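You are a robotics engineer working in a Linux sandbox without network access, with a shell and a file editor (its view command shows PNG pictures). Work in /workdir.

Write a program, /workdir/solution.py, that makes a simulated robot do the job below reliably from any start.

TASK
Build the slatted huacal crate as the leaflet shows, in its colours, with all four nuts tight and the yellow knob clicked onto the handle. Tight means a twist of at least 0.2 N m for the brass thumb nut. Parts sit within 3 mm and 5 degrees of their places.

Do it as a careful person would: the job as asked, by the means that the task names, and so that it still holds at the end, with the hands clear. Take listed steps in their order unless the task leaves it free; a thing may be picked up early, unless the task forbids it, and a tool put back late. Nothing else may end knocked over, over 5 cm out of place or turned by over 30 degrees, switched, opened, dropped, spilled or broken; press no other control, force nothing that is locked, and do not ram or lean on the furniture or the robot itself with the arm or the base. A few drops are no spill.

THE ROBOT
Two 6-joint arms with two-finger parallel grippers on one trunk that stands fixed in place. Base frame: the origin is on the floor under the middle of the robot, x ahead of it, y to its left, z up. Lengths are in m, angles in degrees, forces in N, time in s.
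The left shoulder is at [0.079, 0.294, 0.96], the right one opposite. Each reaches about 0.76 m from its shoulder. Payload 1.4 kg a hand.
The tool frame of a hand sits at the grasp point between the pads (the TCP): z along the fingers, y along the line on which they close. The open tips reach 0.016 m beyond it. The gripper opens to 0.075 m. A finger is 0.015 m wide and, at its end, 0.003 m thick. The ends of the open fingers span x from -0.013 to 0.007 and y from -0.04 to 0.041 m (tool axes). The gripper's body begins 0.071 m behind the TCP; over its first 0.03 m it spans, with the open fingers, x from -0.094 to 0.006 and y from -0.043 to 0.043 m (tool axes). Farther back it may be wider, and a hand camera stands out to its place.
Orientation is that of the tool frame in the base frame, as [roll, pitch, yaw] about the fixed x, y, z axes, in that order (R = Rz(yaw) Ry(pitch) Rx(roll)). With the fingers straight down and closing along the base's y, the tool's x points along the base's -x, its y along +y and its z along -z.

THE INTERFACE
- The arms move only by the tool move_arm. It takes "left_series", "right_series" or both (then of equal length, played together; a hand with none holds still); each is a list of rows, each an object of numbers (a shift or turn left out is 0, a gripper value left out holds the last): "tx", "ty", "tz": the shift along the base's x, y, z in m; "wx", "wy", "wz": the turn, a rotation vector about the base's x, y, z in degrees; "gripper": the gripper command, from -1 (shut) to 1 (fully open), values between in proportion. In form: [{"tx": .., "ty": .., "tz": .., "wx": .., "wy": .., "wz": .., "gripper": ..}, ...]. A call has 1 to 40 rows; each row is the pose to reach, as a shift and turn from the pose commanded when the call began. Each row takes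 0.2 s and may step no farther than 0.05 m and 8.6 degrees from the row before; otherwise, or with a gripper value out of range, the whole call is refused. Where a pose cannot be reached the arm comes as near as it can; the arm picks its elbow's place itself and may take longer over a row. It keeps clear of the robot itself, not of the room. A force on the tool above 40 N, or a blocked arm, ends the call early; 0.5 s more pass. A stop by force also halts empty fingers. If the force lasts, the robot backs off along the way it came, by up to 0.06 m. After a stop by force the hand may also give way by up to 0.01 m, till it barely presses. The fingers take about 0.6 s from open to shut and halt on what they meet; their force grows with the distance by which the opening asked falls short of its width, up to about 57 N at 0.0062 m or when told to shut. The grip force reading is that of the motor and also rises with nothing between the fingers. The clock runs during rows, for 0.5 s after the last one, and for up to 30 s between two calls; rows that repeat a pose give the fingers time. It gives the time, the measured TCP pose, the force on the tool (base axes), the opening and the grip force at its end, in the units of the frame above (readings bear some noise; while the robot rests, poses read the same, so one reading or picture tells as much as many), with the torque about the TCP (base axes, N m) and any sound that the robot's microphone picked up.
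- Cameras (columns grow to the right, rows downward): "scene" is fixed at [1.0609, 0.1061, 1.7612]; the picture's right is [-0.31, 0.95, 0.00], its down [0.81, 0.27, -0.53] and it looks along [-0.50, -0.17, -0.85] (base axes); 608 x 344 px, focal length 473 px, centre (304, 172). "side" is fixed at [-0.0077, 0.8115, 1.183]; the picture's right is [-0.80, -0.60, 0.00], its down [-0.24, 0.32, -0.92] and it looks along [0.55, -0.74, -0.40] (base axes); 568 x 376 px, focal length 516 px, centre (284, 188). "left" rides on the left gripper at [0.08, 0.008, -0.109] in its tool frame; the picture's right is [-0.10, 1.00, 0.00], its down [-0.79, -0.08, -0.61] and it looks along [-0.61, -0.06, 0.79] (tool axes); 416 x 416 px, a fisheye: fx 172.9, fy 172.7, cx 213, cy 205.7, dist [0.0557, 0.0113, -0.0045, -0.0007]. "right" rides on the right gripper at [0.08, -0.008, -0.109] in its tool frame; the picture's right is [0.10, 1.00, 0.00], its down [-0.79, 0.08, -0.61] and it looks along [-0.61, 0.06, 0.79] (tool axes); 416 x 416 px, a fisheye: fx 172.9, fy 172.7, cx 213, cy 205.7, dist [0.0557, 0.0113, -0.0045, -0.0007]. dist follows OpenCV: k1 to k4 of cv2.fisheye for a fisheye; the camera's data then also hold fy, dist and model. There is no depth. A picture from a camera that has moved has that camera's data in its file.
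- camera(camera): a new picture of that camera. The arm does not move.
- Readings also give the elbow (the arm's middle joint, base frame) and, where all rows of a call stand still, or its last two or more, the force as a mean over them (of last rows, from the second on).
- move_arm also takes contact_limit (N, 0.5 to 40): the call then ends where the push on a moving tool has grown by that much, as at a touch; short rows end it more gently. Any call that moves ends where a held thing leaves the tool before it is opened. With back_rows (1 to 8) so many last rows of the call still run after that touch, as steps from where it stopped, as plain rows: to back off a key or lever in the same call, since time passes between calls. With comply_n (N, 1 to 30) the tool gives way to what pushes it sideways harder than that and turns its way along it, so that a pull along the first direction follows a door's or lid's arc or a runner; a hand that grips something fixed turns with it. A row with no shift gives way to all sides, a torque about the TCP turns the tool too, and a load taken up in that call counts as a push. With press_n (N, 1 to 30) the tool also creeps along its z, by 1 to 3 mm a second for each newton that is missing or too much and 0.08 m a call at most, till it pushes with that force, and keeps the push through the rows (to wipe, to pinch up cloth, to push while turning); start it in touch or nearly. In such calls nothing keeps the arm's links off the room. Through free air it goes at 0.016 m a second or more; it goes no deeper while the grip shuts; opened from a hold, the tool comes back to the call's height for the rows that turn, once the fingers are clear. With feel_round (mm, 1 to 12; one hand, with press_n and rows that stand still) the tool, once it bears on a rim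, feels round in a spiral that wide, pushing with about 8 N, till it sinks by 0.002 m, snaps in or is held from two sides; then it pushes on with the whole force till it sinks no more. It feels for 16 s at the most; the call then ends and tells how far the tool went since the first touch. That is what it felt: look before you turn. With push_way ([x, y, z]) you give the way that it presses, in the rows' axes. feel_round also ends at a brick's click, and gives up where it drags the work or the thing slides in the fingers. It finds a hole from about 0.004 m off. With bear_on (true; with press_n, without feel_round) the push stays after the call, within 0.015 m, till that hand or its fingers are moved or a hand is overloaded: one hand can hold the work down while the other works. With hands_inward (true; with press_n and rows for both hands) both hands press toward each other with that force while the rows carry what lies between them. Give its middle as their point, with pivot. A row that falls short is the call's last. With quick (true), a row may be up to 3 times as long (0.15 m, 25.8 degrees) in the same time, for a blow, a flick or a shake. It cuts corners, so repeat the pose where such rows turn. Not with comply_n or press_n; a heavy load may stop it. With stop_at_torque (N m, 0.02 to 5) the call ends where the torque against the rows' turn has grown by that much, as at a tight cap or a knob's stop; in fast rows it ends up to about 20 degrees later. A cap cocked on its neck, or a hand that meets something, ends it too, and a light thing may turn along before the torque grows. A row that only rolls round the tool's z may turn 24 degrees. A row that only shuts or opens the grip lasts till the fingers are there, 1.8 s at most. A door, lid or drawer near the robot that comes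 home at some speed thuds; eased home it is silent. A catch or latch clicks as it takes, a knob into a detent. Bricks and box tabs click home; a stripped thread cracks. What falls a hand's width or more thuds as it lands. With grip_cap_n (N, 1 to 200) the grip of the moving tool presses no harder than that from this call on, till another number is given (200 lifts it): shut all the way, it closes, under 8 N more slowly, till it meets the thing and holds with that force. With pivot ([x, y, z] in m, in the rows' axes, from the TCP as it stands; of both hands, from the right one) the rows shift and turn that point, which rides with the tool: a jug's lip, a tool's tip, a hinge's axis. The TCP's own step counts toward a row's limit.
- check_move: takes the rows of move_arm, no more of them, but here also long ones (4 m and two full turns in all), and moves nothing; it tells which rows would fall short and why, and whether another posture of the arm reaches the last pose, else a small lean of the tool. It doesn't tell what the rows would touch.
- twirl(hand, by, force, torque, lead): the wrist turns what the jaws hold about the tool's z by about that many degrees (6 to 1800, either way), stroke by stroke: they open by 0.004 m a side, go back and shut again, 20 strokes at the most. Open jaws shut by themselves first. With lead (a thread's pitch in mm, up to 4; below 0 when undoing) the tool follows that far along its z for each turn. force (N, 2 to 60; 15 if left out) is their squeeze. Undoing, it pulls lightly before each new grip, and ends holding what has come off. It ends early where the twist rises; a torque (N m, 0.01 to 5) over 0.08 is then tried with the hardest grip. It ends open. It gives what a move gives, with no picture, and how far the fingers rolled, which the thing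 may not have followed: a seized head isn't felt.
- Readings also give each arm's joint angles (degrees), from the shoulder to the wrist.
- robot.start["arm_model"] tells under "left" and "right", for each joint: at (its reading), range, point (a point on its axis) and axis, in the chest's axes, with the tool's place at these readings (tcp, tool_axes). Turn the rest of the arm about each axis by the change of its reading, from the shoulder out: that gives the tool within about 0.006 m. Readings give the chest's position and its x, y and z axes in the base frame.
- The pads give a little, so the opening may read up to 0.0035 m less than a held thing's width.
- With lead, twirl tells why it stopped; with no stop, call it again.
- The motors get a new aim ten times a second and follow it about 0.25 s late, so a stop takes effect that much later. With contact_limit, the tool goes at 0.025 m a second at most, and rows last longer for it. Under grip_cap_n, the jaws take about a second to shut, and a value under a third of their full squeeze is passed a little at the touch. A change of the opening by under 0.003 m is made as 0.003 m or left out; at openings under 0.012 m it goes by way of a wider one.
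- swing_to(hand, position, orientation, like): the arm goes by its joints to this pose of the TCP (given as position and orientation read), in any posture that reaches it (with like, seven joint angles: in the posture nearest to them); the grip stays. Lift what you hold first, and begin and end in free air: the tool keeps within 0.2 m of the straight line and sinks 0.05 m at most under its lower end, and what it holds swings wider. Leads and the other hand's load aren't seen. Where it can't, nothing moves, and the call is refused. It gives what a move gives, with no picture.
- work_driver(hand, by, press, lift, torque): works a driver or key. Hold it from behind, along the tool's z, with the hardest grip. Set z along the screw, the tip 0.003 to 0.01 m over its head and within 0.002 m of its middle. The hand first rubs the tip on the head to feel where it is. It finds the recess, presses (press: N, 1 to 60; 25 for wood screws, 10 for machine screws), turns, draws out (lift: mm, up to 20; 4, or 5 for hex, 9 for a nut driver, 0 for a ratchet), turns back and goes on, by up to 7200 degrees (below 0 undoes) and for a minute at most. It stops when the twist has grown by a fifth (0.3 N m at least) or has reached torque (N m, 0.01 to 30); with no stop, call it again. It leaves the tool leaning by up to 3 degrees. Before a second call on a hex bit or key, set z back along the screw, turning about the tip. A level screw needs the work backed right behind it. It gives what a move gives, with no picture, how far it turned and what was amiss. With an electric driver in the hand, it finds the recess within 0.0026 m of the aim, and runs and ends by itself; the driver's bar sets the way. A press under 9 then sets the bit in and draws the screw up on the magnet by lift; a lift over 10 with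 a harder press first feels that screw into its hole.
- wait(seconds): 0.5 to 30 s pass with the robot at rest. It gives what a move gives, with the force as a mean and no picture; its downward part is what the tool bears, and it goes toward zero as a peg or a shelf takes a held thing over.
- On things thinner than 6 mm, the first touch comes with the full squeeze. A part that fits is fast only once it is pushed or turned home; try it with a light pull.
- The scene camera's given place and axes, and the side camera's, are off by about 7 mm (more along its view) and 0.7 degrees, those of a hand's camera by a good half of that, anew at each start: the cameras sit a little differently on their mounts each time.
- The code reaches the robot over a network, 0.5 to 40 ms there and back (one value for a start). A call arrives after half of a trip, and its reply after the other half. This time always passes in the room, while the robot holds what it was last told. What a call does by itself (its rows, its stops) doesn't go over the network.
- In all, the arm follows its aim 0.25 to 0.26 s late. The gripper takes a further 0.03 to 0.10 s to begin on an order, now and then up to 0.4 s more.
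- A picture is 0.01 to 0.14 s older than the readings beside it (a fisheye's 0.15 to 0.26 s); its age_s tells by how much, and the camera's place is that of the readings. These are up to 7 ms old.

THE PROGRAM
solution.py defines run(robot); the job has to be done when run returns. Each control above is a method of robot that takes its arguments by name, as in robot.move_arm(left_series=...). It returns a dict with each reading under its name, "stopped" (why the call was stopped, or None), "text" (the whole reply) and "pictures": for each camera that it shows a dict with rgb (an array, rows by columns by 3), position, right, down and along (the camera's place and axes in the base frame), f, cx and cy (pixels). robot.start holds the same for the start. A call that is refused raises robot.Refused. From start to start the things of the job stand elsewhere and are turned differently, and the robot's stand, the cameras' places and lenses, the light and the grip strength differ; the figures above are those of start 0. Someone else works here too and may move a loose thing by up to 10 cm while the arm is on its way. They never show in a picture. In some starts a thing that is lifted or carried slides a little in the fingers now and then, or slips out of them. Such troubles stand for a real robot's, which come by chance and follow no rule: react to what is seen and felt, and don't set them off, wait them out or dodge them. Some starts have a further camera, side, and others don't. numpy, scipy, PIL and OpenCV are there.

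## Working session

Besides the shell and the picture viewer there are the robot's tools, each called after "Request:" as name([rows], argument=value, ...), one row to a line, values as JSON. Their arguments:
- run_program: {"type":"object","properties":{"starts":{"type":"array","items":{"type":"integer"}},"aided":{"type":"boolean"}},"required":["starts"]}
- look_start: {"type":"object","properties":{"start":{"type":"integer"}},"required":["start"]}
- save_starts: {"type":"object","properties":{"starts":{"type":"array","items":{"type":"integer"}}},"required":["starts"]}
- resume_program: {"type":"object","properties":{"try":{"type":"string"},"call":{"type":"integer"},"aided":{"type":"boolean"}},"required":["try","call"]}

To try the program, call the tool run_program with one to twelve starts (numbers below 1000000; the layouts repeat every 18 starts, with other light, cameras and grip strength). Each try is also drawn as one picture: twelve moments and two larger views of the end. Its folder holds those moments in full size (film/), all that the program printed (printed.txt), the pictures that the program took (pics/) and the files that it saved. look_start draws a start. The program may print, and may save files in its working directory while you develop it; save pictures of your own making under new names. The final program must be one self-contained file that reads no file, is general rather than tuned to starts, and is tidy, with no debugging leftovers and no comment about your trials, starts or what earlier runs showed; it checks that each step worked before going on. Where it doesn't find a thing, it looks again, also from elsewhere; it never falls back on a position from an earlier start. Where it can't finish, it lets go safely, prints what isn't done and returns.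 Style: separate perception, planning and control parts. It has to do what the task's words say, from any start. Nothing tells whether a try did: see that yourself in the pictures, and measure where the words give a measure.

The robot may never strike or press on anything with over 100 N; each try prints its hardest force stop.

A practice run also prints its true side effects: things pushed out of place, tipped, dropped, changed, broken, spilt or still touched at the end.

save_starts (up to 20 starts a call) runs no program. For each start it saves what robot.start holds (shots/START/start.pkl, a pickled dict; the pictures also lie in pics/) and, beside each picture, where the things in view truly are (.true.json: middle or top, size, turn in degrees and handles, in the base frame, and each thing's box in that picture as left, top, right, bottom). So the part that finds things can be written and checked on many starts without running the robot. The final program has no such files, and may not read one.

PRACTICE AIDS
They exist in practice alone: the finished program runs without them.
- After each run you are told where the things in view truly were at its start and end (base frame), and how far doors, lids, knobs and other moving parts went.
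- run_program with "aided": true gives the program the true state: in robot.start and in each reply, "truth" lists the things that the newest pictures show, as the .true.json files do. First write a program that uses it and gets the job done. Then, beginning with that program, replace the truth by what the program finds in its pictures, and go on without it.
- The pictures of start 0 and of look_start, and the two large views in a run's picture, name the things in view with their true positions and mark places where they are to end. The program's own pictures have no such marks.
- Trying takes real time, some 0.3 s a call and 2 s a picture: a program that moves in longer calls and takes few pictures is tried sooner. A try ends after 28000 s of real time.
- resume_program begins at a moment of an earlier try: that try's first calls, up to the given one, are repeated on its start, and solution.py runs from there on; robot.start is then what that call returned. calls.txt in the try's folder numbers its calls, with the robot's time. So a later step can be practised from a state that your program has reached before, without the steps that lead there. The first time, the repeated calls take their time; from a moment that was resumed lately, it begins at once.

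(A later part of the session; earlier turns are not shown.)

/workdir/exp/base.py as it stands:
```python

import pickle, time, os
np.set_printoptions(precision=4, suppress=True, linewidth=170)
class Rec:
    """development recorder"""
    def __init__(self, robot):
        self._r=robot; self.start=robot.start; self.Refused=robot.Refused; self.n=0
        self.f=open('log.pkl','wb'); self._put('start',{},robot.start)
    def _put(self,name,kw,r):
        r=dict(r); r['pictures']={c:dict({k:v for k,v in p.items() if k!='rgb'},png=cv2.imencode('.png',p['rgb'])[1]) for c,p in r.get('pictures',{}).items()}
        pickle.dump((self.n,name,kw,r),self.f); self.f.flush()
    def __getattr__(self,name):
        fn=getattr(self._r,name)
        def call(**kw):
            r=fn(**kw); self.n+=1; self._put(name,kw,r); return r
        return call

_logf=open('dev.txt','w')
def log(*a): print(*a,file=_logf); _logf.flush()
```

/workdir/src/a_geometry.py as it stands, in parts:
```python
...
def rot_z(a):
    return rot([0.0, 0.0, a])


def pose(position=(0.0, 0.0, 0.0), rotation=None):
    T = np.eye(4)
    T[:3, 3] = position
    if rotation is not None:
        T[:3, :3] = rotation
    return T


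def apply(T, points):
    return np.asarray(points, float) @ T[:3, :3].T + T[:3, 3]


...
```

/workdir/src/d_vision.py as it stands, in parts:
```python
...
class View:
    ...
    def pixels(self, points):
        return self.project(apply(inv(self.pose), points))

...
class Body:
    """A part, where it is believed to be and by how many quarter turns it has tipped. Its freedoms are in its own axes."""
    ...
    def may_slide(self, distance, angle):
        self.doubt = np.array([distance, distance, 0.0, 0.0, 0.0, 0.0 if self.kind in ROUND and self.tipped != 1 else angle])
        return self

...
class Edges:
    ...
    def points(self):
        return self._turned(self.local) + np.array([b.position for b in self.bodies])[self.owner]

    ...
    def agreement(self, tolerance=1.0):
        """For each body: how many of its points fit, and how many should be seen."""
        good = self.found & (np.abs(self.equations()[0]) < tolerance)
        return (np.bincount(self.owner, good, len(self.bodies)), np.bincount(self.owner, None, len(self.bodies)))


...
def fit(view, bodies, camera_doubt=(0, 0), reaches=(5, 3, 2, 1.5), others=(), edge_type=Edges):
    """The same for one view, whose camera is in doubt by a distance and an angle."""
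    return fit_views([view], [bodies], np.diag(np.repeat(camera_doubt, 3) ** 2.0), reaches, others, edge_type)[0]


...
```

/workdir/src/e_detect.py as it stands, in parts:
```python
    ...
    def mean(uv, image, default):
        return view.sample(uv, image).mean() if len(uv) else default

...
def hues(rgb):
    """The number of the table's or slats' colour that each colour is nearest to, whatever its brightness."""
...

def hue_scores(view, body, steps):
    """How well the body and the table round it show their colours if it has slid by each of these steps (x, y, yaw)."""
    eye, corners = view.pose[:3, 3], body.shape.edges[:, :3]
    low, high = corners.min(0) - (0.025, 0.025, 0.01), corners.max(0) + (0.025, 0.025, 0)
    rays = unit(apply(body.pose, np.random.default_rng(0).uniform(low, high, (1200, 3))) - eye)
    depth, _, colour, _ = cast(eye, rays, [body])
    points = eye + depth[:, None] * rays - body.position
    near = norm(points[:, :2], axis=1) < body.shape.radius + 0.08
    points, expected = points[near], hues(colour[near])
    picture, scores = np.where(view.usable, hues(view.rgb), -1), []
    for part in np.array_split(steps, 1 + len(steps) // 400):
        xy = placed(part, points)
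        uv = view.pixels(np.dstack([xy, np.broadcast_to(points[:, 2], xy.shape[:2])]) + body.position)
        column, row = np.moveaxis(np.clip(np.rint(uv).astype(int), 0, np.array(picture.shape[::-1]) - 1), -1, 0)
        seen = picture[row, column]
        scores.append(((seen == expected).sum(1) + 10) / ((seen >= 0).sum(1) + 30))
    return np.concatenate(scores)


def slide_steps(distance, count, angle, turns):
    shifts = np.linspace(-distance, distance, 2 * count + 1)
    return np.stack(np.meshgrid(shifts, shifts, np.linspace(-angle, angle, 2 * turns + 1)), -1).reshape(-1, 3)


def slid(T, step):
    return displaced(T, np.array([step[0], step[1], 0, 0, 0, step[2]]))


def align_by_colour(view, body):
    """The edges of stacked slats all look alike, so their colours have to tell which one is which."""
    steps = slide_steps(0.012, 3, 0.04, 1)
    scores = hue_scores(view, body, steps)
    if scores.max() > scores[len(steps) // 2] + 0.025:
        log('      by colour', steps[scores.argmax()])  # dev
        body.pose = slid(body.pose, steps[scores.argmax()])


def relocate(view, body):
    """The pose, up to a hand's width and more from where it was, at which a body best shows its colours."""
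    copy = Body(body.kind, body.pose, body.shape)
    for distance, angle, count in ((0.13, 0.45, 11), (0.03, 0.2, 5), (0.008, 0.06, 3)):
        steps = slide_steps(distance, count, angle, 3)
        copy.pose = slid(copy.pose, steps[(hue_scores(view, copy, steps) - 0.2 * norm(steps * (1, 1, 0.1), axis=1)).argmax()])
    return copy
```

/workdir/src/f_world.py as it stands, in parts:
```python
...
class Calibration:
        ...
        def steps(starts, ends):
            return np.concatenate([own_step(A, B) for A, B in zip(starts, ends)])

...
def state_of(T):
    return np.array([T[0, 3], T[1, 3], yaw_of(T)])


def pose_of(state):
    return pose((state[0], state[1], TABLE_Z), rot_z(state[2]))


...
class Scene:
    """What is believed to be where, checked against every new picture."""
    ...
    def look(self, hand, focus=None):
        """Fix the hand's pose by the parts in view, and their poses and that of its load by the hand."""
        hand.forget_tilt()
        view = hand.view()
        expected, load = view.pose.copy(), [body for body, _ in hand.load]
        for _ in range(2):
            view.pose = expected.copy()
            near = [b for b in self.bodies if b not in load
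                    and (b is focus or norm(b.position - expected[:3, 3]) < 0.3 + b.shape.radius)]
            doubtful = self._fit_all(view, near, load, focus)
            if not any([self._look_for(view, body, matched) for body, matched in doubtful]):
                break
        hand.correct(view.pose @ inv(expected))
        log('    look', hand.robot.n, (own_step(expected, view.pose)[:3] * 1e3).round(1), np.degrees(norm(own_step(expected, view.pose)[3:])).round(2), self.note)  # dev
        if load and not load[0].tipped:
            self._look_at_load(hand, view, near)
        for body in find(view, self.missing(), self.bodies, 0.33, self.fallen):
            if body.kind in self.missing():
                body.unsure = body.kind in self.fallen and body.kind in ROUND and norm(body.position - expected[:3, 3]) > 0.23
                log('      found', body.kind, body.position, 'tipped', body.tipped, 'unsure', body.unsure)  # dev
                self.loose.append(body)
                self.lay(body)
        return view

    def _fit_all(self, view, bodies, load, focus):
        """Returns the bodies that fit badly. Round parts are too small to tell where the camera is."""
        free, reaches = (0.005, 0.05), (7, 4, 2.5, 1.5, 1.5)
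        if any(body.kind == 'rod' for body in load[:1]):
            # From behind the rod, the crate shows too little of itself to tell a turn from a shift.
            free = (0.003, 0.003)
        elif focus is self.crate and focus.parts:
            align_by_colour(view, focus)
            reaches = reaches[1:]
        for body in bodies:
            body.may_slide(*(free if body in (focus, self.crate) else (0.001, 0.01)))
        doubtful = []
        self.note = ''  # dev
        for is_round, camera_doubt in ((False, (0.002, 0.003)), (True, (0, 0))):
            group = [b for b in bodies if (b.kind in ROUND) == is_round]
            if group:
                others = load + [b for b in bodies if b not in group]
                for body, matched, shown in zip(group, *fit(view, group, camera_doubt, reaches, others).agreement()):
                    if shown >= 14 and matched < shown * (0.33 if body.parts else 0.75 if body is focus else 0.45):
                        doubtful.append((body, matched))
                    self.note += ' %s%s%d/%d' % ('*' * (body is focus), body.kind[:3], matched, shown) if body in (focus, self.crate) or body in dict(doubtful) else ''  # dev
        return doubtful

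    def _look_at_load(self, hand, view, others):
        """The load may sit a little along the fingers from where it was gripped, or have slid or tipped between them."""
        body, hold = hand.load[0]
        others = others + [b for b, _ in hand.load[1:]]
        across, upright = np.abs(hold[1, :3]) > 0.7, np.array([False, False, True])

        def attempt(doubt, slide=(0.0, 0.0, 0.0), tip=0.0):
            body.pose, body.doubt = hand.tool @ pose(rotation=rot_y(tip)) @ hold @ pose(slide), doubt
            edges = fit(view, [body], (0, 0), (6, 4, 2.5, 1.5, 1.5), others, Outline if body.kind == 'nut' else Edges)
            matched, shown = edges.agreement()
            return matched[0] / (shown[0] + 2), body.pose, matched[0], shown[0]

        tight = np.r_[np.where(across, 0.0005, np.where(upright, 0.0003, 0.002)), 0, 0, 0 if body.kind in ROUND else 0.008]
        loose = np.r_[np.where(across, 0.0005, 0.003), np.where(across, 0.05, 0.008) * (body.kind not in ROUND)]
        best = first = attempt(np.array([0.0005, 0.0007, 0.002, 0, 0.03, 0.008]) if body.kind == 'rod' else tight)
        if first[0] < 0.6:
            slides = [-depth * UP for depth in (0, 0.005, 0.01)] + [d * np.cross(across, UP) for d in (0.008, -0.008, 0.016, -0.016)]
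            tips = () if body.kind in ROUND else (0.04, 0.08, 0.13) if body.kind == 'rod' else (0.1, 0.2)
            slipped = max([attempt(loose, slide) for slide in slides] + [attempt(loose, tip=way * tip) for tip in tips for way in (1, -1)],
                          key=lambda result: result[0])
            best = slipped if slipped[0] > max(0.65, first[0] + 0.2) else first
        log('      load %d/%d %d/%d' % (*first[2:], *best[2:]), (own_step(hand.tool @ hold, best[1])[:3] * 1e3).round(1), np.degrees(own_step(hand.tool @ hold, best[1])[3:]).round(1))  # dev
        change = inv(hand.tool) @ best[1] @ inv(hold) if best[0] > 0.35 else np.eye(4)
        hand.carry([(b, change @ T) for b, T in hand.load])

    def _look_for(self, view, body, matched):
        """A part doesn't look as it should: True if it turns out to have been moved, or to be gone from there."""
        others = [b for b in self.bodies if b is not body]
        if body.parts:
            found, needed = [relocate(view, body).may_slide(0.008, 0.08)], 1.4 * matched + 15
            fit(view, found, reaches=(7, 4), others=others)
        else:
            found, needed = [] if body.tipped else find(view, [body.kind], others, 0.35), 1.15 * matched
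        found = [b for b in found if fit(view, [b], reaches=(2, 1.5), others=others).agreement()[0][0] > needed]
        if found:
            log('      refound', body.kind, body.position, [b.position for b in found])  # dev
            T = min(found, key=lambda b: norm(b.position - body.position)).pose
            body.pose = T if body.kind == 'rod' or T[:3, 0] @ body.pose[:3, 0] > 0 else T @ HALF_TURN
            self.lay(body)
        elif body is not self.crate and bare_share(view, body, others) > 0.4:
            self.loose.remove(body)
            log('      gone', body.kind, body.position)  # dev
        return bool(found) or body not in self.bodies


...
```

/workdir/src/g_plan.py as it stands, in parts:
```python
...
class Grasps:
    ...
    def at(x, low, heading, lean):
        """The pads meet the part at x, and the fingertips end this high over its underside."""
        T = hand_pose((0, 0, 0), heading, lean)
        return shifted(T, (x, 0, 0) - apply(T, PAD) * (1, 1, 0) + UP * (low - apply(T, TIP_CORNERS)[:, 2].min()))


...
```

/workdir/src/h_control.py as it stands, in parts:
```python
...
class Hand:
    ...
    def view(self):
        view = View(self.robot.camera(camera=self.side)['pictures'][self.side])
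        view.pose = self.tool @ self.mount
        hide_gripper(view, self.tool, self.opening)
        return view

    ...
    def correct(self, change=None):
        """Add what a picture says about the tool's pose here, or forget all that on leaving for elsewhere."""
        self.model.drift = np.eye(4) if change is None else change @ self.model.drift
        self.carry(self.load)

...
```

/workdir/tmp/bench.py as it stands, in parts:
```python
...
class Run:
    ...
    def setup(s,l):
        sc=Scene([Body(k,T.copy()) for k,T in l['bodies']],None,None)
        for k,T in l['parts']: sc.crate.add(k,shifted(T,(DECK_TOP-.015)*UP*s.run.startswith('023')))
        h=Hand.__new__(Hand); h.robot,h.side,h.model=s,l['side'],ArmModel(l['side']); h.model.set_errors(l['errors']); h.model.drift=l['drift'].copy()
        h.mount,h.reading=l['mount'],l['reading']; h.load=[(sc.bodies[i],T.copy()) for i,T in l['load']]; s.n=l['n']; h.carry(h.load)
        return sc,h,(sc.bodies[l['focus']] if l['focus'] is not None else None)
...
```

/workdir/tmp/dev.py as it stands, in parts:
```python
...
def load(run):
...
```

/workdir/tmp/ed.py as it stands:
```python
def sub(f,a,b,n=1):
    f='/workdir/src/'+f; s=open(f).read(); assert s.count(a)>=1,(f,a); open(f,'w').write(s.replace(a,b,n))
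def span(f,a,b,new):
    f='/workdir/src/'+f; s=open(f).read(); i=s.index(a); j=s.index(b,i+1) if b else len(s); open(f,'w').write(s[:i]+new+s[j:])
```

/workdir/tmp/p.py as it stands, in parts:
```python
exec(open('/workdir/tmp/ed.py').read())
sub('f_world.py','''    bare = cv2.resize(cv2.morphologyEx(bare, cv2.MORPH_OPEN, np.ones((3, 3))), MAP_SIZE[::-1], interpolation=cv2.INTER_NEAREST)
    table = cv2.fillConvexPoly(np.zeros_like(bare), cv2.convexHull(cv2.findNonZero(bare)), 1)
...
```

View /workdir/tmp/a.png

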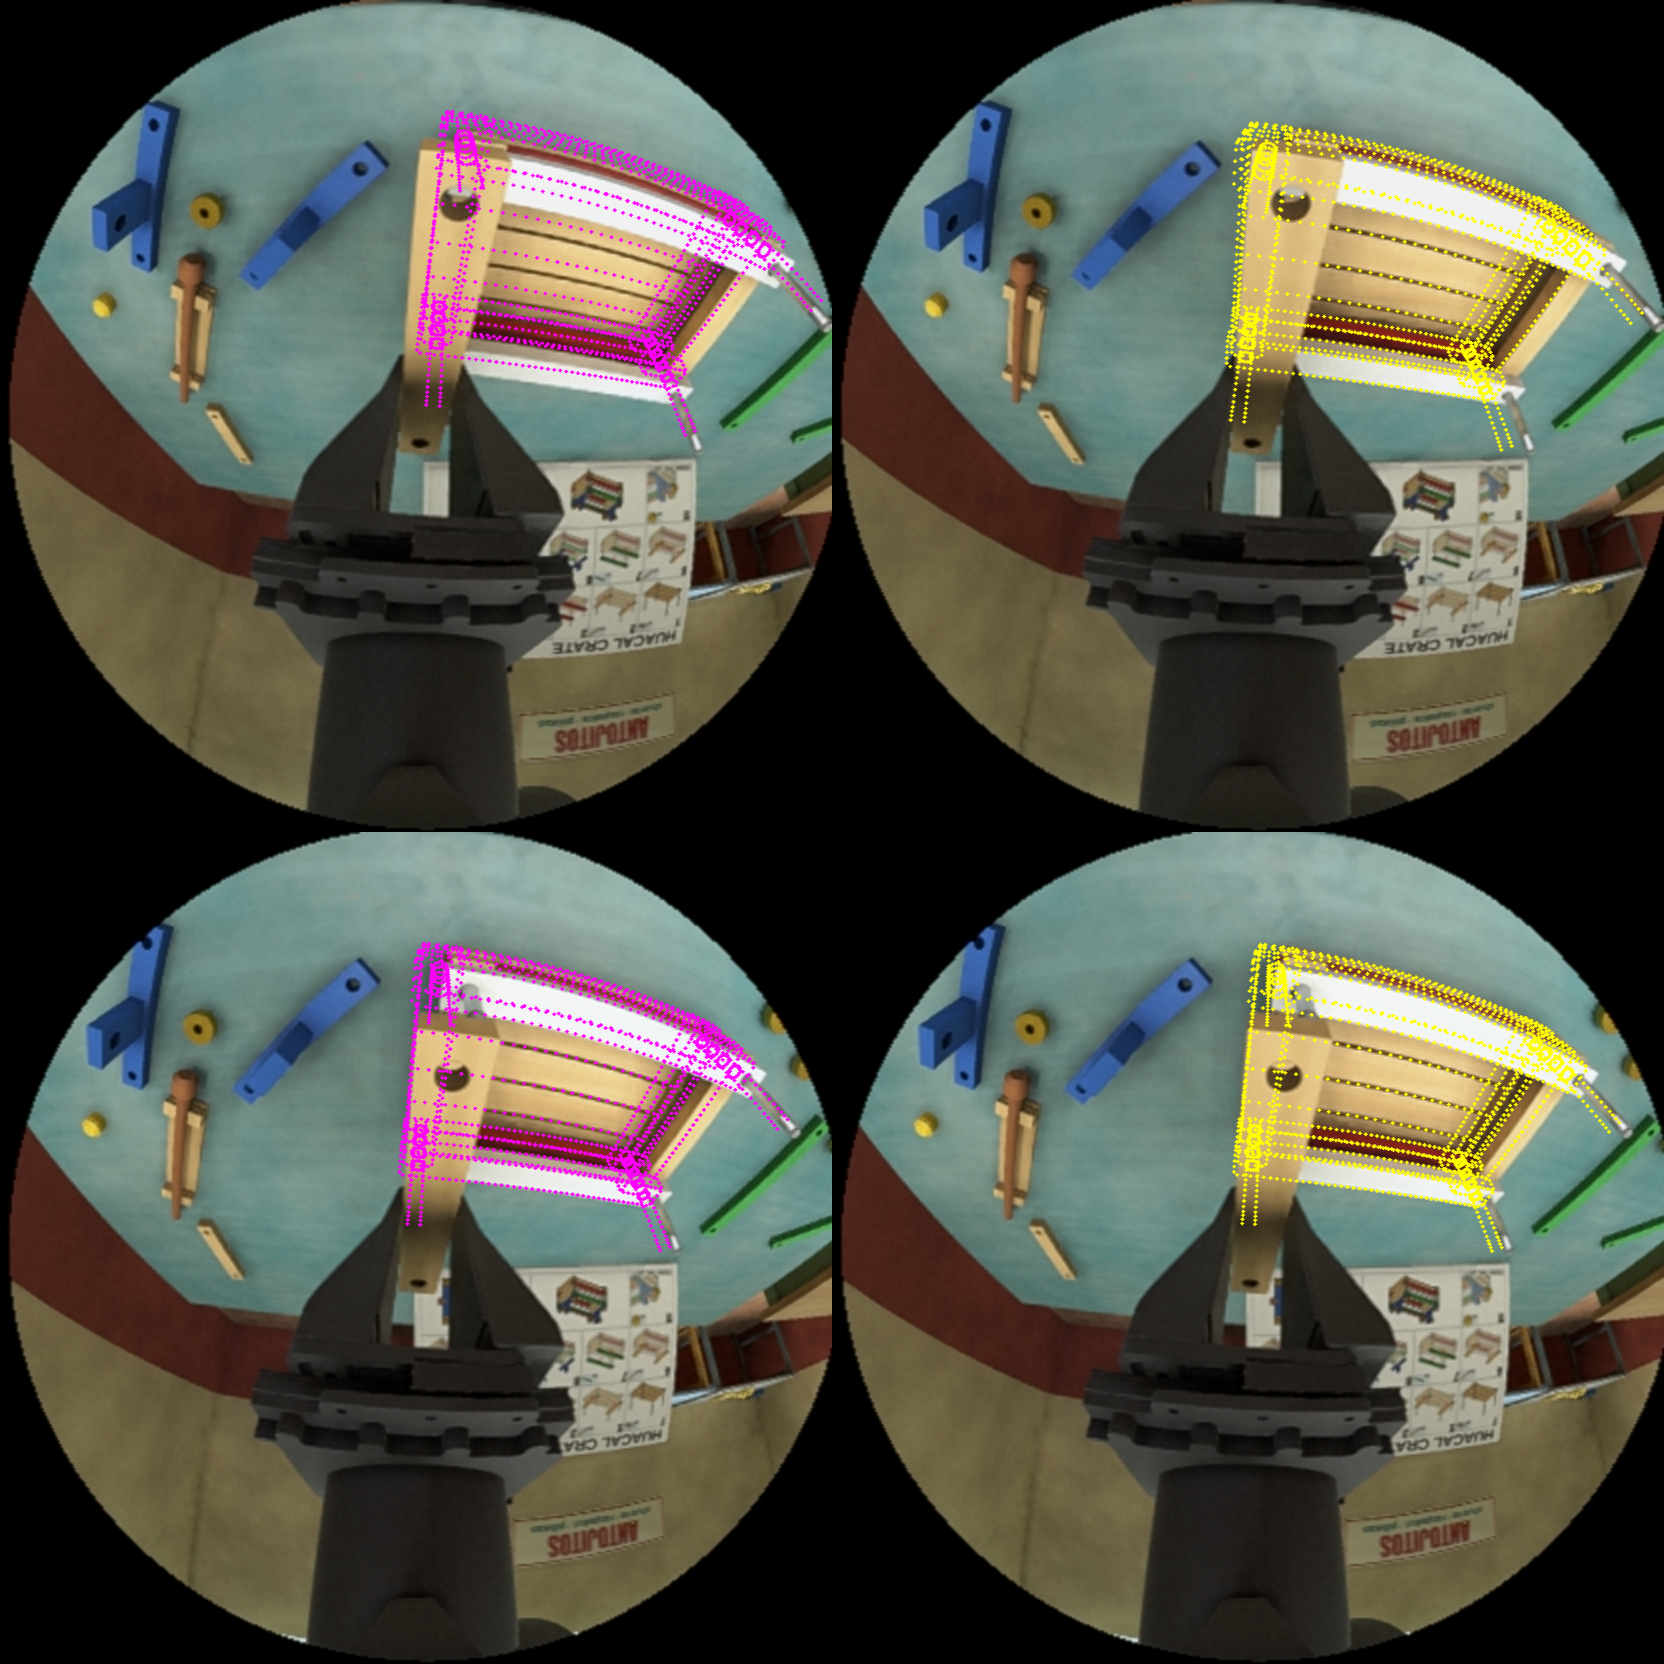

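```bash
cd /workdir; ps aux | grep -v grep | grep -E "replay|bash" | cut -c1-250; ls bench/030_*
```

```text
agent     1373  0.0  0.1   5888  4844 ?        Ss   07:40   0:00 bash /dev/fd/3
agent     3006  0.0  0.0   5628  2396 ?        S    09:58   0:00 bash /dev/fd/3
agent     3169  0.0  0.0   5628  2332 ?        S    09:59   0:00 bash /dev/fd/3
agent     3218  0.0  0.0   5888  3048 ?        S    10:00   0:00 bash /dev/fd/3
agent     3219  0.0  0.0   5628  2560 ?        S    10:00   0:00 bash /dev/fd/3
bench/030_start54:
dev.txt
looks.pkl

bench/030_start56:
dev.txt

bench/030_start61:
dev.txt

bench/030_start64:
dev.txt
looks.pkl

bench/030_start66:
dev.txt
looks.pkl
```

```bash
cd /workdir; cat > tmp/cb.py <<'E'
"""crate-look benchmark: cases with a reference crate-in-camera pose taken from later looks of the same stay"""
exec(open('/workdir/tmp/bench.py').read())
def raw(R,l):
    sc,h,f=R.setup(l); h.correct(); return h.tool
def cases(R):
    L=R.looks; out=[]
    raws=[raw(R,l) for l in L]
    for i,l in enumerate(L):
        if l['focus']!=0 or not l['parts'] or 'after' not in l: continue
        if any(l['bodies'][k][0]=='rod' for k,_ in l['load']): continue
        prev=L[i-1]; first=not(prev['side']==l['side'] and prev['focus']==0 and norm(raws[i][:3,3]-raws[i-1][:3,3])<0.06)
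        j=i
        while j+1<len(L) and j<i+3 and L[j+1]['side']==l['side'] and L[j+1]['focus']==0 and 'after' in L[j+1] and norm(raws[j+1][:3,3]-raws[i][:3,3])<0.06 and len(L[j+1]['parts'])==len(l['parts']): j+=1
        m=L[j]; drift=m['after'][0]@inv(raws[j])
        ref=inv(m['after'][1])@drift@raws[i]   # tool in crate
        own=inv(l['after'][1])@l['after'][0]
        out.append(dict(l=l,first=first,later=j-i,ref=ref,own=own))
    return out
def miss(A,B):
    d=A[:3,3]-B[:3,3]; return norm(d[:2])*1e3
if __name__=='__main__' and len(sys.argv)>1 and sys.argv[0].endswith('cb.py'):
  for run in sys.argv[1:]:
    R=Run(run); C=cases(R); pri=[]
    for c in C:
        l=c['l']; sc,h,f=R.setup(l); p=inv(sc.crate.pose)@h.tool
        if c['first']: pri.append(miss(p,c['ref']))
        if miss(c['own'],c['ref'])>3: print('  ',run,l['n'],l['chain'][1],c['first'],c['later'],'prior %.1f own %.1f'%(miss(p,c['ref']),miss(c['own'],c['ref'])))
    print(run,len(C),len(pri),'first prior miss',np.percentile(pri,[50,90,100]))
E
python3 tmp/cb.py 030_start54 030_start64 030_start66; sleep 200; ls bench/030_*/looks.pkl
```

```text
   030_start54 1179 stroke False 3 prior 4.5 own 3.8
   030_start54 1195 stroke False 3 prior 7.6 own 8.2
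   030_start54 1202 stroke False 3 prior 1.6 own 4.1
   030_start54 1220 stroke False 3 prior 1.6 own 8.2
030_start54 183 30 first prior miss [2.082 6.195 8.654]
   030_start64 722 find_post True 3 prior 7.5 own 3.9
   030_start64 909 find_post False 3 prior 3.7 own 4.5
   030_start64 916 line_up False 3 prior 3.0 own 4.9
   030_start64 1103 find_post False 3 prior 2.7 own 3.4
   030_start64 1181 stroke False 3 prior 3.2 own 4.7
   030_start64 1190 stroke False 3 prior 5.8 own 6.2
   030_start64 1198 stroke False 3 prior 6.1 own 5.7
   030_start64 1213 stroke False 3 prior 4.2 own 3.0
   030_start64 1222 stroke False 3 prior 3.6 own 3.8
030_start64 149 18 first prior miss [ 2.048  5.363 17.042]
   030_start66 844 close_in False 3 prior 12.2 own 6.9
   030_start66 847 close_in False 3 prior 12.1 own 11.3
   030_start66 853 stroke False 3 prior 26.8 own 27.2
   030_start66 861 stroke False 3 prior 29.8 own 31.0
   030_start66 870 stroke False 3 prior 30.5 own 30.9
   030_start66 879 stroke False 3 prior 32.5 own 4.6
   030_start66 882 close_in False 3 prior 4.7 own 6.0
   030_start66 885 close_in False 2 prior 6.1 own 5.2
   030_start66 892 stroke False 1 prior 5.3 own 5.2
030_start66 116 20 first prior miss [ 8.145 18.349 23.162]
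bench/030_start54/looks.pkl
bench/030_start56/looks.pkl
bench/030_start57/looks.pkl
bench/030_start59/looks.pkl
bench/030_start61/looks.pkl
bench/030_start62/looks.pkl
bench/030_start64/looks.pkl
bench/030_start65/looks.pkl
bench/030_start66/looks.pkl
```

```bash
cd /workdir; cat > tmp/cs.py <<'E'
"""stress test of crate looks: cs.py variantfile part nparts [every]"""
import sys
exec(open('/workdir/tmp/cb.py').read())
if sys.argv[1]!='-': exec(open(sys.argv[1]).read())
part,nparts=int(sys.argv[2]),int(sys.argv[3]); every=int(sys.argv[4]) if len(sys.argv)>4 else 1; size=float(sys.argv[5]) if len(sys.argv)>5 else 0.012
Scene.missing=lambda s:[]; Scene._look_at_load=lambda *a:None
res=[]
for s in (54,56,57,59,60,61,62,64,65,70,71)[part::nparts]:
    run=f'030_start{s}'; R=Run(run); C=[c for c in cases(R) if c['first'] and (c['later'] and miss(c['own'],c['ref'])<2.5) and not (s==64 and c['l']['n']>470)]
    for c in C[::every]:
        l=c['l']; rng=np.random.default_rng(l['n']+s)
        for k in range(2):
            sc,h,f=R.setup(l); sc.crate.pose=l['after'][1].copy(); h.correct(); T0=h.tool
            h.correct(pose(l['after'][0][:3,3]-T0[:3,3]))
            if k:
                a=rng.uniform(0,2*np.pi); d=size*np.array([np.cos(a),np.sin(a),rng.uniform(-.4,.4)])
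                h.correct(pose(d)); sc.crate.pose=sc.crate.pose@pose(rotation=rot_z(rng.uniform(-.02,.02)))
            t=time.process_time(); sc.look(h,f); t=time.process_time()-t
            e=miss(inv(sc.crate.pose)@h.tool,c['own']); res.append((s,l['n'],k,e,t,len(l['parts']),l['bodies'][l['load'][0][0]][0] if l['load'] else '-'))
pickle.dump(res,open(f'/workdir/tmp/cs_{part}.pkl','wb'))
E
cat > tmp/cs.sh <<'E'
#!/bin/bash
cd /workdir; python3 tmp/cs.py $1 0 2 $2 $3 & python3 tmp/cs.py $1 1 2 $2 $3; wait
python3 - <<'P'
import pickle,numpy as np
r=sum((pickle.load(open(f'/workdir/tmp/cs_{p}.pkl','rb')) for p in (0,1)),[])
for k in (0,1):
    q=[x for x in r if x[2]==k]; e=np.array([x[3] for x in q])
    print('perturbed' if k else 'exact',len(q),'>3mm',(e>3).sum(),'>8mm',(e>8).sum(),'median %.2f'%np.median(e),'t %.2f'%np.mean([x[4] for x in q]),[(x[0],x[1],round(x[3]),x[5],x[6]) for x in q if x[3]>3][:25])
P
E
chmod +x tmp/cs.sh; sleep 100; ls bench/030_*/looks.pkl; pgrep -af replay
```

```text
bench/030_start54/looks.pkl
bench/030_start56/looks.pkl
bench/030_start57/looks.pkl
bench/030_start59/looks.pkl
bench/030_start60/looks.pkl
bench/030_start61/looks.pkl
bench/030_start62/looks.pkl
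bench/030_start64/looks.pkl
bench/030_start65/looks.pkl
bench/030_start66/looks.pkl
bench/030_start70/looks.pkl
bench/030_start71/looks.pkl
```

```bash
cd /workdir; time tmp/cs.sh - 1 0.012
```

```text
exact 277 >3mm 0 >8mm 0 median 0.03 t 0.16 []
perturbed 277 >3mm 8 >8mm 7 median 0.07 t 0.20 [(54, 297, 17, 2, 'red'), (57, 200, 12, 1, 'short'), (57, 582, 7, 13, 'blue'), (62, 294, 12, 4, 'short'), (71, 565, 15, 9, 'short'), (56, 312, 16, 2, 'red'), (61, 274, 29, 2, 'red'), (70, 269, 12, 2, 'red')]
real	1m39.404s
user	2m52.558s
sys	0m1.112s
```

```bash
cd /workdir; python3 - <<'E'
exec(open('/workdir/tmp/ed.py').read())
sub('e_detect.py','''def hue_scores(view, body, steps):
    """How well''','''def hue_picture(view, load):
    """The hue of each pixel, or -1 where the gripper or its load is in the way."""
    hidden = np.zeros_like(view.usable)
    for body in load:
        outline = cv2.convexHull(np.rint(view.pixels(apply(body.pose, body.shape.edges[:, :3]))).astype(np.int32))
        cv2.fillConvexPoly(hidden, outline, 1)
    return np.where(view.usable > cv2.dilate(hidden, np.ones((7, 7))), hues(view.rgb), -1)


def hue_scores(view, picture, body, steps):
    """How well''')
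sub('e_detect.py','''    points, expected = points[near], hues(colour[near])
    picture, scores = np.where(view.usable, hues(view.rgb), -1), []
''','''    points, expected, scores = points[near], hues(colour[near]), []
''')
sub('e_detect.py','''def align_by_colour(view, body):''','''def align_by_colour(view, picture, body):''')
sub('e_detect.py','''    scores = hue_scores(view, body, steps)
''','''    scores = hue_scores(view, picture, body, steps)
''')
sub('e_detect.py','''def relocate(view, body):''','''def relocate(view, picture, body):''')
sub('e_detect.py','''        copy.pose = slid(copy.pose, steps[(hue_scores(view, copy, steps) - 0.2 * norm(steps * (1, 1, 0.1), axis=1)).argmax()])
''','''        scores = hue_scores(view, picture, copy, steps) - 0.2 * norm(steps * (1, 1, 0.1), axis=1)
        copy.pose = slid(copy.pose, steps[scores.argmax()])
''')
sub('f_world.py','''        expected, load = view.pose.copy(), [body for body, _ in hand.load]
''','''        expected, load = view.pose.copy(), [body for body, _ in hand.load]
        colours = hue_picture(view, load)
''')
sub('f_world.py','self._fit_all(view, near, load, focus)','self._fit_all(view, colours, near, load, focus)')
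sub('f_world.py','self._look_for(view, body, matched) for','self._look_for(view, colours, body, matched) for')
sub('f_world.py','def _fit_all(self, view, bodies,','def _fit_all(self, view, colours, bodies,')
sub('f_world.py','align_by_colour(view, focus)','align_by_colour(view, colours, focus)')
sub('f_world.py','def _look_for(self, view, body,','def _look_for(self, view, colours, body,')
sub('f_world.py','relocate(view, body)','relocate(view, colours, body)')
E
grep -n "hue_scores\|relocate\|align_by" src/*.py exp/base.py exp/run2.py; time tmp/cs.sh - 1 0.012
```

```text
src/e_detect.py:198:def hue_scores(view, picture, body, steps):
src/e_detect.py:225:def align_by_colour(view, picture, body):
src/e_detect.py:228:    scores = hue_scores(view, picture, body, steps)
src/e_detect.py:234:def relocate(view, picture, body):
src/e_detect.py:239:        scores = hue_scores(view, picture, copy, steps) - 0.2 * norm(steps * (1, 1, 0.1), axis=1)
src/f_world.py:269:            align_by_colour(view, colours, focus)
src/f_world.py:314:            found, needed = [relocate(view, colours, body).may_slide(0.008, 0.08)], 1.4 * matched + 15
exact 277 >3mm 0 >8mm 0 median 0.03 t 0.18 []
perturbed 277 >3mm 3 >8mm 3 median 0.06 t 0.22 [(71, 565, 15, 9, 'short'), (59, 462, 10, 8, 'short'), (59, 608, 8, 13, 'blue')]
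real	2m5.436s
user	3m28.833s
sys	0m1.024s
```

```bash
cd /workdir; cat > tmp/c2.py <<'E'
exec(open('/workdir/tmp/cb.py').read())
def log(*a):
    if 'colour' in a[0] or 'look' in a[0] or 'refound floor' in str(a): print(*a)
Scene.missing=lambda s:[]; Scene._look_at_load=lambda *a:None
for s,n,pert in ((64,480,0),(64,504,0),(64,507,0),(64,513,0),(57,176,0),(60,375,0),(60,480,0),(71,565,1),(59,462,1),(59,608,1)):
    R=Run(f'030_start{s}'); l=R.at(n); rng=np.random.default_rng(n+s)
    sc,h,f=R.setup(l); print('==',s,n)
    if pert:
        sc.crate.pose=l['after'][1].copy(); h.correct(); T0=h.tool; h.correct(pose(l['after'][0][:3,3]-T0[:3,3]))
        a=rng.uniform(0,2*np.pi); d=.012*np.array([np.cos(a),np.sin(a),rng.uniform(-.4,.4)]); print('d',d)
        h.correct(pose(d)); sc.crate.pose=sc.crate.pose@pose(rotation=rot_z(rng.uniform(-.02,.02)))
    own=inv(l['after'][1])@l['after'][0]
    for k in range(3):
        v=sc.look(h,f); pic=hue_picture(v,[b for b,_ in h.load])
        print('   vs run',((inv(sc.crate.pose)@h.tool)[:3,3]-own[:3,3])*1e3,state_of(sc.crate.pose),'hue',hue_scores(v,pic,sc.crate,np.zeros((1,3))))
E
python3 tmp/c2.py
```

```text
== 64 480
      by colour [ 0.012  0.008 -0.04 ]
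      by colour [0.004 0.008 0.   ]
    look 480 [ 1.4 -4.7  5.3] 0.63  *flo380/674
   vs run [-10.643  -0.25    0.091] [0.372 0.023 1.539] hue [0.877]
    look 480 [0.1 0.2 0.1] 0.67  *flo391/669
   vs run [-9.48  -0.076 -0.533] [0.371 0.021 1.545] hue [0.874]
    look 480 [0.5 0.8 0. ] 0.64  *flo390/674
   vs run [-9.507 -0.094 -0.611] [0.371 0.021 1.545] hue [0.873]
== 64 504
      by colour [0.    0.012 0.   ]
    look 504 [ 0.5  0.9 -0. ] 0.15  *flo536/735
   vs run [-12.255  -0.063  -0.104] [0.365 0.027 1.544] hue [0.9]
    look 504 [ 0.3  0.  -0. ] 0.16  *flo536/735
   vs run [-12.28   -0.069  -0.007] [0.366 0.027 1.544] hue [0.9]
    look 504 [ 0.2 -0.1 -0. ] 0.16  *flo536/734
   vs run [-12.28   -0.068   0.013] [0.366 0.027 1.544] hue [0.9]
== 64 507
      by colour [0.    0.012 0.   ]
    look 507 [-1.1  0.1  0.7] 0.14  *flo550/731
   vs run [-13.683  -0.093  -0.167] [0.364 0.027 1.549] hue [0.916]
    look 507 [ 0.1 -0.2 -0. ] 0.13  *flo552/737
   vs run [-13.695  -0.098  -0.192] [0.364 0.027 1.55 ] hue [0.916]
    look 507 [ 0.1 -0.2 -0. ] 0.13  *flo552/737
   vs run [-13.699  -0.101  -0.199] [0.364 0.027 1.55 ] hue [0.916]
== 64 513
    look 513 [ 0.5 -0.  -0.1] 0.1  *flo400/709
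   vs run [0. 0. 0.] [0.365 0.013 1.548] hue [0.89]
    look 513 [ 0.1 -0.2 -0. ] 0.09  *flo396/709
   vs run [0.017 0.004 0.029] [0.365 0.013 1.548] hue [0.89]
    look 513 [ 0.1 -0.2 -0. ] 0.09  *flo396/709
   vs run [0.017 0.    0.029] [0.365 0.013 1.547] hue [0.891]
== 57 176
      by colour [ 0.012  0.012 -0.04 ]
    look 176 [-1.  -0.7  0.9] 0.16  *flo283/329
   vs run [-0.009  0.011  0.004] [0.378 0.038 1.569] hue [0.915]
    look 176 [-0.   0.3 -0.1] 0.16  *flo283/328
   vs run [-0.051  0.009 -0.029] [0.378 0.038 1.57 ] hue [0.915]
    look 176 [-0.   0.3 -0.1] 0.16  *flo283/328
   vs run [-0.051  0.008 -0.033] [0.378 0.038 1.57 ] hue [0.915]
== 60 375
      by colour [0.004 0.012 0.   ]
    look 375 [0.1 0.2 0.4] 0.06  *flo325/383
   vs run [ 0.125 -0.048  0.099] [ 0.367  0.03  -1.556] hue [0.919]
    look 375 [ 0.1  0.  -0.1] 0.04  *flo328/387
   vs run [ 0.096 -0.027  0.13 ] [ 0.366  0.03  -1.555] hue [0.919]
    look 375 [-0.  0. -0.] 0.03  *flo329/387
   vs run [0.076 0.004 0.116] [ 0.366  0.03  -1.555] hue [0.919]
== 60 480
      by colour [-0.004 -0.012  0.   ]
    look 480 [0.1 0.  0. ] 0.05  *flo418/563
   vs run [0. 0. 0.] [ 0.366  0.03  -1.561] hue [0.915]
    look 480 [ 0. -0.  0.] 0.05  *flo418/563
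   vs run [-0.007  0.013 -0.001] [ 0.366  0.03  -1.561] hue [0.915]
    look 480 [ 0. -0.  0.] 0.06  *flo418/563
   vs run [-0.01   0.018 -0.002] [ 0.366  0.03  -1.561] hue [0.915]
== 71 565
d [-0.008  0.009 -0.004]
      by colour [-0.012  0.012  0.04 ]
    look 565 [-4.5  3.8  2. ] 0.39  *flo299/739
   vs run [15.322  0.01  -0.628] [0.35  0.014 1.675] hue [0.825]
      by colour [0.    0.012 0.   ]
    look 565 [-1.1  0.7  0.5] 0.1  *flo374/720
   vs run [-0.003  0.044 -0.022] [0.349 0.029 1.676] hue [0.899]
    look 565 [-0.1 -0.1  0.1] 0.08  *flo373/715
   vs run [-0.024  0.035  0.02 ] [0.349 0.029 1.677] hue [0.899]
== 59 462
d [ 0.003 -0.012 -0.002]
      by colour [ 0.004 -0.012  0.   ]
    look 462 [ 5.6  0.6 -1.9] 0.22  *flo383/759
   vs run [-10.322  -0.018  -0.637] [0.371 0.029 1.689] hue [0.893]
    look 462 [ 1.2  0.2 -0.5] 0.05  *flo398/749
   vs run [-13.089   0.068  -0.19 ] [0.37  0.033 1.691] hue [0.885]
    look 462 [ 0.4  0.1 -0.2] 0.01  *flo397/749
   vs run [-13.023   0.082  -0.038] [0.37  0.033 1.691] hue [0.885]
== 59 608
d [0.012 0.001 0.003]
      by colour [ 0.012 -0.004  0.   ]
    look 608 [ 0.2 -2.8  1.6] 0.09  *flo260/545
   vs run [8.276 0.21  0.134] [0.385 0.017 1.707] hue [0.823]
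    look 608 [ 0.  0. -0.] 0.09  *flo260/545
   vs run [8.261 0.207 0.098] [0.385 0.017 1.707] hue [0.823]
    look 608 [ 0.   0.1 -0. ] 0.08  *flo261/545
   vs run [8.246 0.195 0.104] [0.385 0.017 1.707] hue [0.823]
```

```bash
cd /workdir; cat > tmp/vA.py <<'E'
W=float(os.environ.get('W',1)); BONUS=float(os.environ.get('BONUS',0.01)); RE=eval(os.environ.get('RE','(4,2)'))
def align(view,picture,body,load):
    steps = slide_steps(0.012, 3, 0.04, 1)
    scores = hue_scores(view, picture, body, steps)
    start=slid(body.pose,steps[scores.argmax()]) if scores.max()>scores[len(steps)//2]+0.025 else body.pose
    camera=view.pose; tried=[]
    def attempt(T,cam):
        view.pose=cam; copy=Body(body.kind,T,body.shape).may_slide(0.005,0.05)
        (m,),(s,)=fit(view,[copy],(0.002,0.003),RE,load).agreement()
        hue=hue_scores(view,picture,copy,np.zeros((1,3)))[0] if W else 0
        return m/(s+10)+W*hue,copy.pose,view.pose,m,s,hue
    first=attempt(start,camera)
    others=[attempt(first[1]@pose(0.012*np.array(d)),first[2]) for d in ((1,0,0),(-1,0,0),(0,1,0),(0,-1,0))]
    best=max(others,key=lambda t:t[0])
    log('      colour',[(round(t[0],3),int(t[3]),int(t[4]),round(t[5],3)) for t in [first]+others])
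    if best[0]<first[0]+BONUS: best=first
    view.pose=camera; body.pose=pose_of(state_of(camera@inv(best[2])@best[1]))
src=open('/workdir/src/f_world.py').read()
import textwrap
a=src.index('    def _fit_all'); b=src.index('    def _look_at_load')
exec(textwrap.dedent(src[a:b]).replace('align_by_colour(view, colours, focus)','align(view, colours, focus, load)'))
Scene._fit_all=_fit_all
E
sed -i 's/^Scene.missing=/if len(sys.argv)>1: exec(open(sys.argv[1]).read())\nScene.missing=/' tmp/c2.py; sed -i 's/range(3):/range(2):/' tmp/c2.py; python3 tmp/c2.py tmp/vA.py | sed 's/np.float64//g'
```

```text
== 64 480
      colour [((1.317), 322, 702, (0.864)), ((1.612), 515, 716, (0.903)), ((1.391), 362, 670, (0.858)), ((0.836), 99, 681, (0.692)), ((0.856), 133, 640, (0.652))]
      colour [((1.439), 387, 697, (0.892)), ((1.419), 401, 729, (0.876)), ((1.465), 401, 678, (0.882)), ((0.818), 90, 679, (0.687)), ((0.918), 173, 652, (0.656))]
    look 480 [ 2.1 -3.   6.1] 0.69  *flo353/645
   vs run [-0.917  0.514  0.866] [0.373 0.014 1.549] hue [0.86]
      colour [((1.386), 367, 688, (0.86)), ((1.482), 415, 684, (0.884)), ((1.259), 337, 713, (0.793)), ((0.822), 94, 700, (0.69)), ((0.831), 115, 641, (0.654))]
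      colour [((1.442), 382, 665, (0.876)), ((1.637), 522, 701, (0.903)), ((1.356), 357, 703, (0.856)), ((0.793), 68, 668, (0.692)), ((0.878), 137, 616, (0.659))]
    look 480 [0.3 0.2 0.8] 0.85  *flo528/702
   vs run [-22.456  -0.116  -0.395] [0.373 0.035 1.547] hue [0.904]
== 64 504
      colour [((1.625), 535, 729, (0.901)), ((1.394), 419, 761, (0.851)), ((1.414), 398, 725, (0.872)), ((0.828), 93, 718, (0.7)), ((0.935), 182, 709, (0.682))]
      colour [((1.628), 538, 731, (0.902)), ((1.393), 419, 762, (0.85)), ((1.415), 400, 723, (0.869)), ((0.827), 93, 717, (0.699)), ((0.939), 184, 708, (0.682))]
    look 504 [0.  0.4 0.3] 0.12  *flo540/732
   vs run [-12.328  -0.145  -0.559] [0.366 0.026 1.544] hue [0.9]
      colour [((1.628), 540, 734, (0.902)), ((1.392), 418, 762, (0.851)), ((1.414), 398, 722, (0.87)), ((0.828), 93, 717, (0.7)), ((0.938), 184, 709, (0.682))]
    look 504 [ 0.1 -0.2  0. ] 0.11  *flo539/733
   vs run [-12.366  -0.163  -0.535] [0.366 0.026 1.543] hue [0.901]
== 64 507
      colour [((1.659), 550, 731, (0.917)), ((1.413), 425, 762, (0.862)), ((1.46), 418, 711, (0.881)), ((0.803), 90, 714, (0.679)), ((0.923), 176, 710, (0.679))]
    look 507 [-1.   0.1  0.7] 0.14  *flo547/731
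   vs run [-13.717  -0.087  -0.136] [0.364 0.027 1.55 ] hue [0.916]
      colour [((1.653), 551, 737, (0.915)), ((1.406), 423, 764, (0.859)), ((1.456), 417, 713, (0.88)), ((0.81), 93, 717, (0.683)), ((0.923), 177, 713, (0.678))]
    look 507 [ 0.1 -0.2 -0. ] 0.13  *flo553/737
   vs run [-13.697  -0.1    -0.187] [0.364 0.027 1.55 ] hue [0.916]
== 64 513
      colour [((1.456), 406, 707, (0.89)), ((1.659), 549, 731, (0.918)), ((1.344), 366, 726, (0.847)), ((0.845), 111, 721, (0.693)), ((0.84), 126, 689, (0.66))]
    look 513 [ 0.8 -0.2  0. ] 0.15  *flo547/743
   vs run [-13.74   -0.055  -0.174] [0.365 0.027 1.549] hue [0.915]
      colour [((1.654), 549, 737, (0.919)), ((1.423), 433, 765, (0.865)), ((1.465), 414, 709, (0.89)), ((0.816), 93, 724, (0.689)), ((0.896), 163, 710, (0.67))]
    look 513 [ 0.3 -0.2 -0. ] 0.15  *flo546/738
   vs run [-13.699  -0.043  -0.129] [0.365 0.027 1.548] hue [0.916]
== 57 176
      colour [((1.737), 272, 321, (0.915)), ((1.249), 136, 335, (0.855)), ((1.271), 142, 319, (0.839)), ((1.033), 70, 309, (0.813)), ((1.08), 70, 335, (0.877))]
    look 176 [-0.  -0.8  0.4] 0.18  *flo282/327
   vs run [-0.075  0.017  0.055] [0.377 0.039 1.569] hue [0.915]
      colour [((1.752), 282, 327, (0.915)), ((1.25), 135, 333, (0.856)), ((1.271), 142, 318, (0.838)), ((1.034), 70, 306, (0.812)), ((1.104), 72, 333, (0.894))]
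    look 176 [-0.1  0.2 -0. ] 0.16  *flo283/328
   vs run [-0.054  0.01  -0.025] [0.377 0.039 1.57 ] hue [0.915]
== 60 375
      colour [((1.759), 331, 384, (0.919)), ((1.464), 209, 367, (0.91)), ((1.709), 333, 412, (0.92)), ((0.8), 65, 450, (0.659)), ((0.913), 100, 421, (0.681))]
    look 375 [0.1 0.2 0.3] 0.06  *flo324/383
   vs run [ 0.116 -0.065  0.103] [ 0.367  0.03  -1.556] hue [0.919]
      colour [((1.755), 332, 387, (0.919)), ((1.465), 209, 367, (0.911)), ((1.696), 329, 413, (0.918)), ((0.803), 66, 450, (0.66)), ((0.91), 99, 421, (0.681))]
    look 375 [ 0.   0.  -0.1] 0.03  *flo328/387
   vs run [ 0.1   -0.026  0.118] [ 0.366  0.03  -1.555] hue [0.919]
== 60 480
      colour [((1.648), 419, 564, (0.918)), ((1.395), 308, 580, (0.873)), ((1.365), 273, 554, (0.881)), ((0.814), 75, 565, (0.684)), ((0.885), 110, 499, (0.669))]
    look 480 [ 0.  0. -0.] 0.06  *flo418/563
   vs run [-0.005  0.017 -0.003] [ 0.366  0.03  -1.561] hue [0.915]
      colour [((1.645), 415, 561, (0.918)), ((1.395), 308, 580, (0.873)), ((1.364), 274, 558, (0.882)), ((0.814), 75, 565, (0.683)), ((0.884), 110, 499, (0.668))]
    look 480 [0. 0. 0.] 0.05  *flo418/563
   vs run [-0.002  0.016 -0.005] [ 0.366  0.03  -1.561] hue [0.915]
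== 71 565
d [-0.008  0.009 -0.004]
      colour [((1.411), 367, 709, (0.901)), ((1.261), 297, 716, (0.852)), ((1.26), 309, 712, (0.832)), ((0.778), 107, 672, (0.621)), ((0.812), 128, 750, (0.644))]
      colour [((1.258), 309, 716, (0.833)), ((1.422), 371, 704, (0.902)), ((1.099), 245, 727, (0.767)), ((0.729), 93, 673, (0.593)), ((0.806), 154, 746, (0.602))]
    look 565 [-4.5  2.3 -2. ] 0.25  *flo374/730
   vs run [ 0.111 -0.065 -0.469] [0.344 0.029 1.675] hue [0.902]
      colour [((1.419), 375, 714, (0.901)), ((1.261), 298, 719, (0.852)), ((1.255), 307, 720, (0.835)), ((0.78), 108, 674, (0.623)), ((0.817), 129, 752, (0.648))]
    look 565 [-1.3  2.1  3.7] 0.19  *flo370/711
   vs run [-0.046  0.135  0.04 ] [0.349 0.029 1.675] hue [0.9]
== 59 462
d [ 0.003 -0.012 -0.002]
      colour [((1.413), 400, 744, (0.883)), ((1.3), 379, 771, (0.814)), ((1.66), 533, 721, (0.931)), ((0.766), 80, 749, (0.661)), ((0.816), 121, 730, (0.653))]
      colour [((1.509), 432, 736, (0.93)), ((1.416), 403, 749, (0.885)), ((1.404), 395, 748, (0.883)), ((0.856), 110, 739, (0.709)), ((0.902), 165, 710, (0.673))]
    look 462 [ 6.   0.6 -2. ] 0.17  *flo538/745
   vs run [-0.22  -0.083 -0.655] [0.372 0.019 1.69 ] hue [0.933]
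      colour [((1.656), 535, 726, (0.929)), ((1.415), 400, 744, (0.885)), ((1.402), 395, 748, (0.88)), ((0.848), 106, 739, (0.706)), ((0.906), 166, 710, (0.675))]
    look 462 [ 1.2  0.3 -0.5] 0.03  *flo533/723
   vs run [-0.034 -0.012 -0.168] [0.372 0.02  1.69 ] hue [0.929]
== 59 608
d [0.012 0.001 0.003]
      colour [((1.286), 261, 555, (0.825)), ((1.361), 308, 585, (0.844)), ((1.138), 189, 507, (0.772)), ((0.775), 99, 546, (0.597)), ((0.808), 93, 542, (0.64))]
    look 608 [ 0.2 -3.1  1.2] 0.07  *flo305/572
   vs run [ 0.027 -0.014  0.021] [0.384 0.024 1.709] hue [0.844]
      colour [((1.364), 306, 574, (0.84)), ((1.27), 283, 609, (0.813)), ((1.293), 257, 534, (0.821)), ((0.809), 109, 576, (0.623)), ((0.787), 89, 571, (0.634))]
    look 608 [ 0.  0. -0.] 0.06  *flo304/571
   vs run [-0.012 -0.012 -0.013] [0.384 0.024 1.709] hue [0.844]
```

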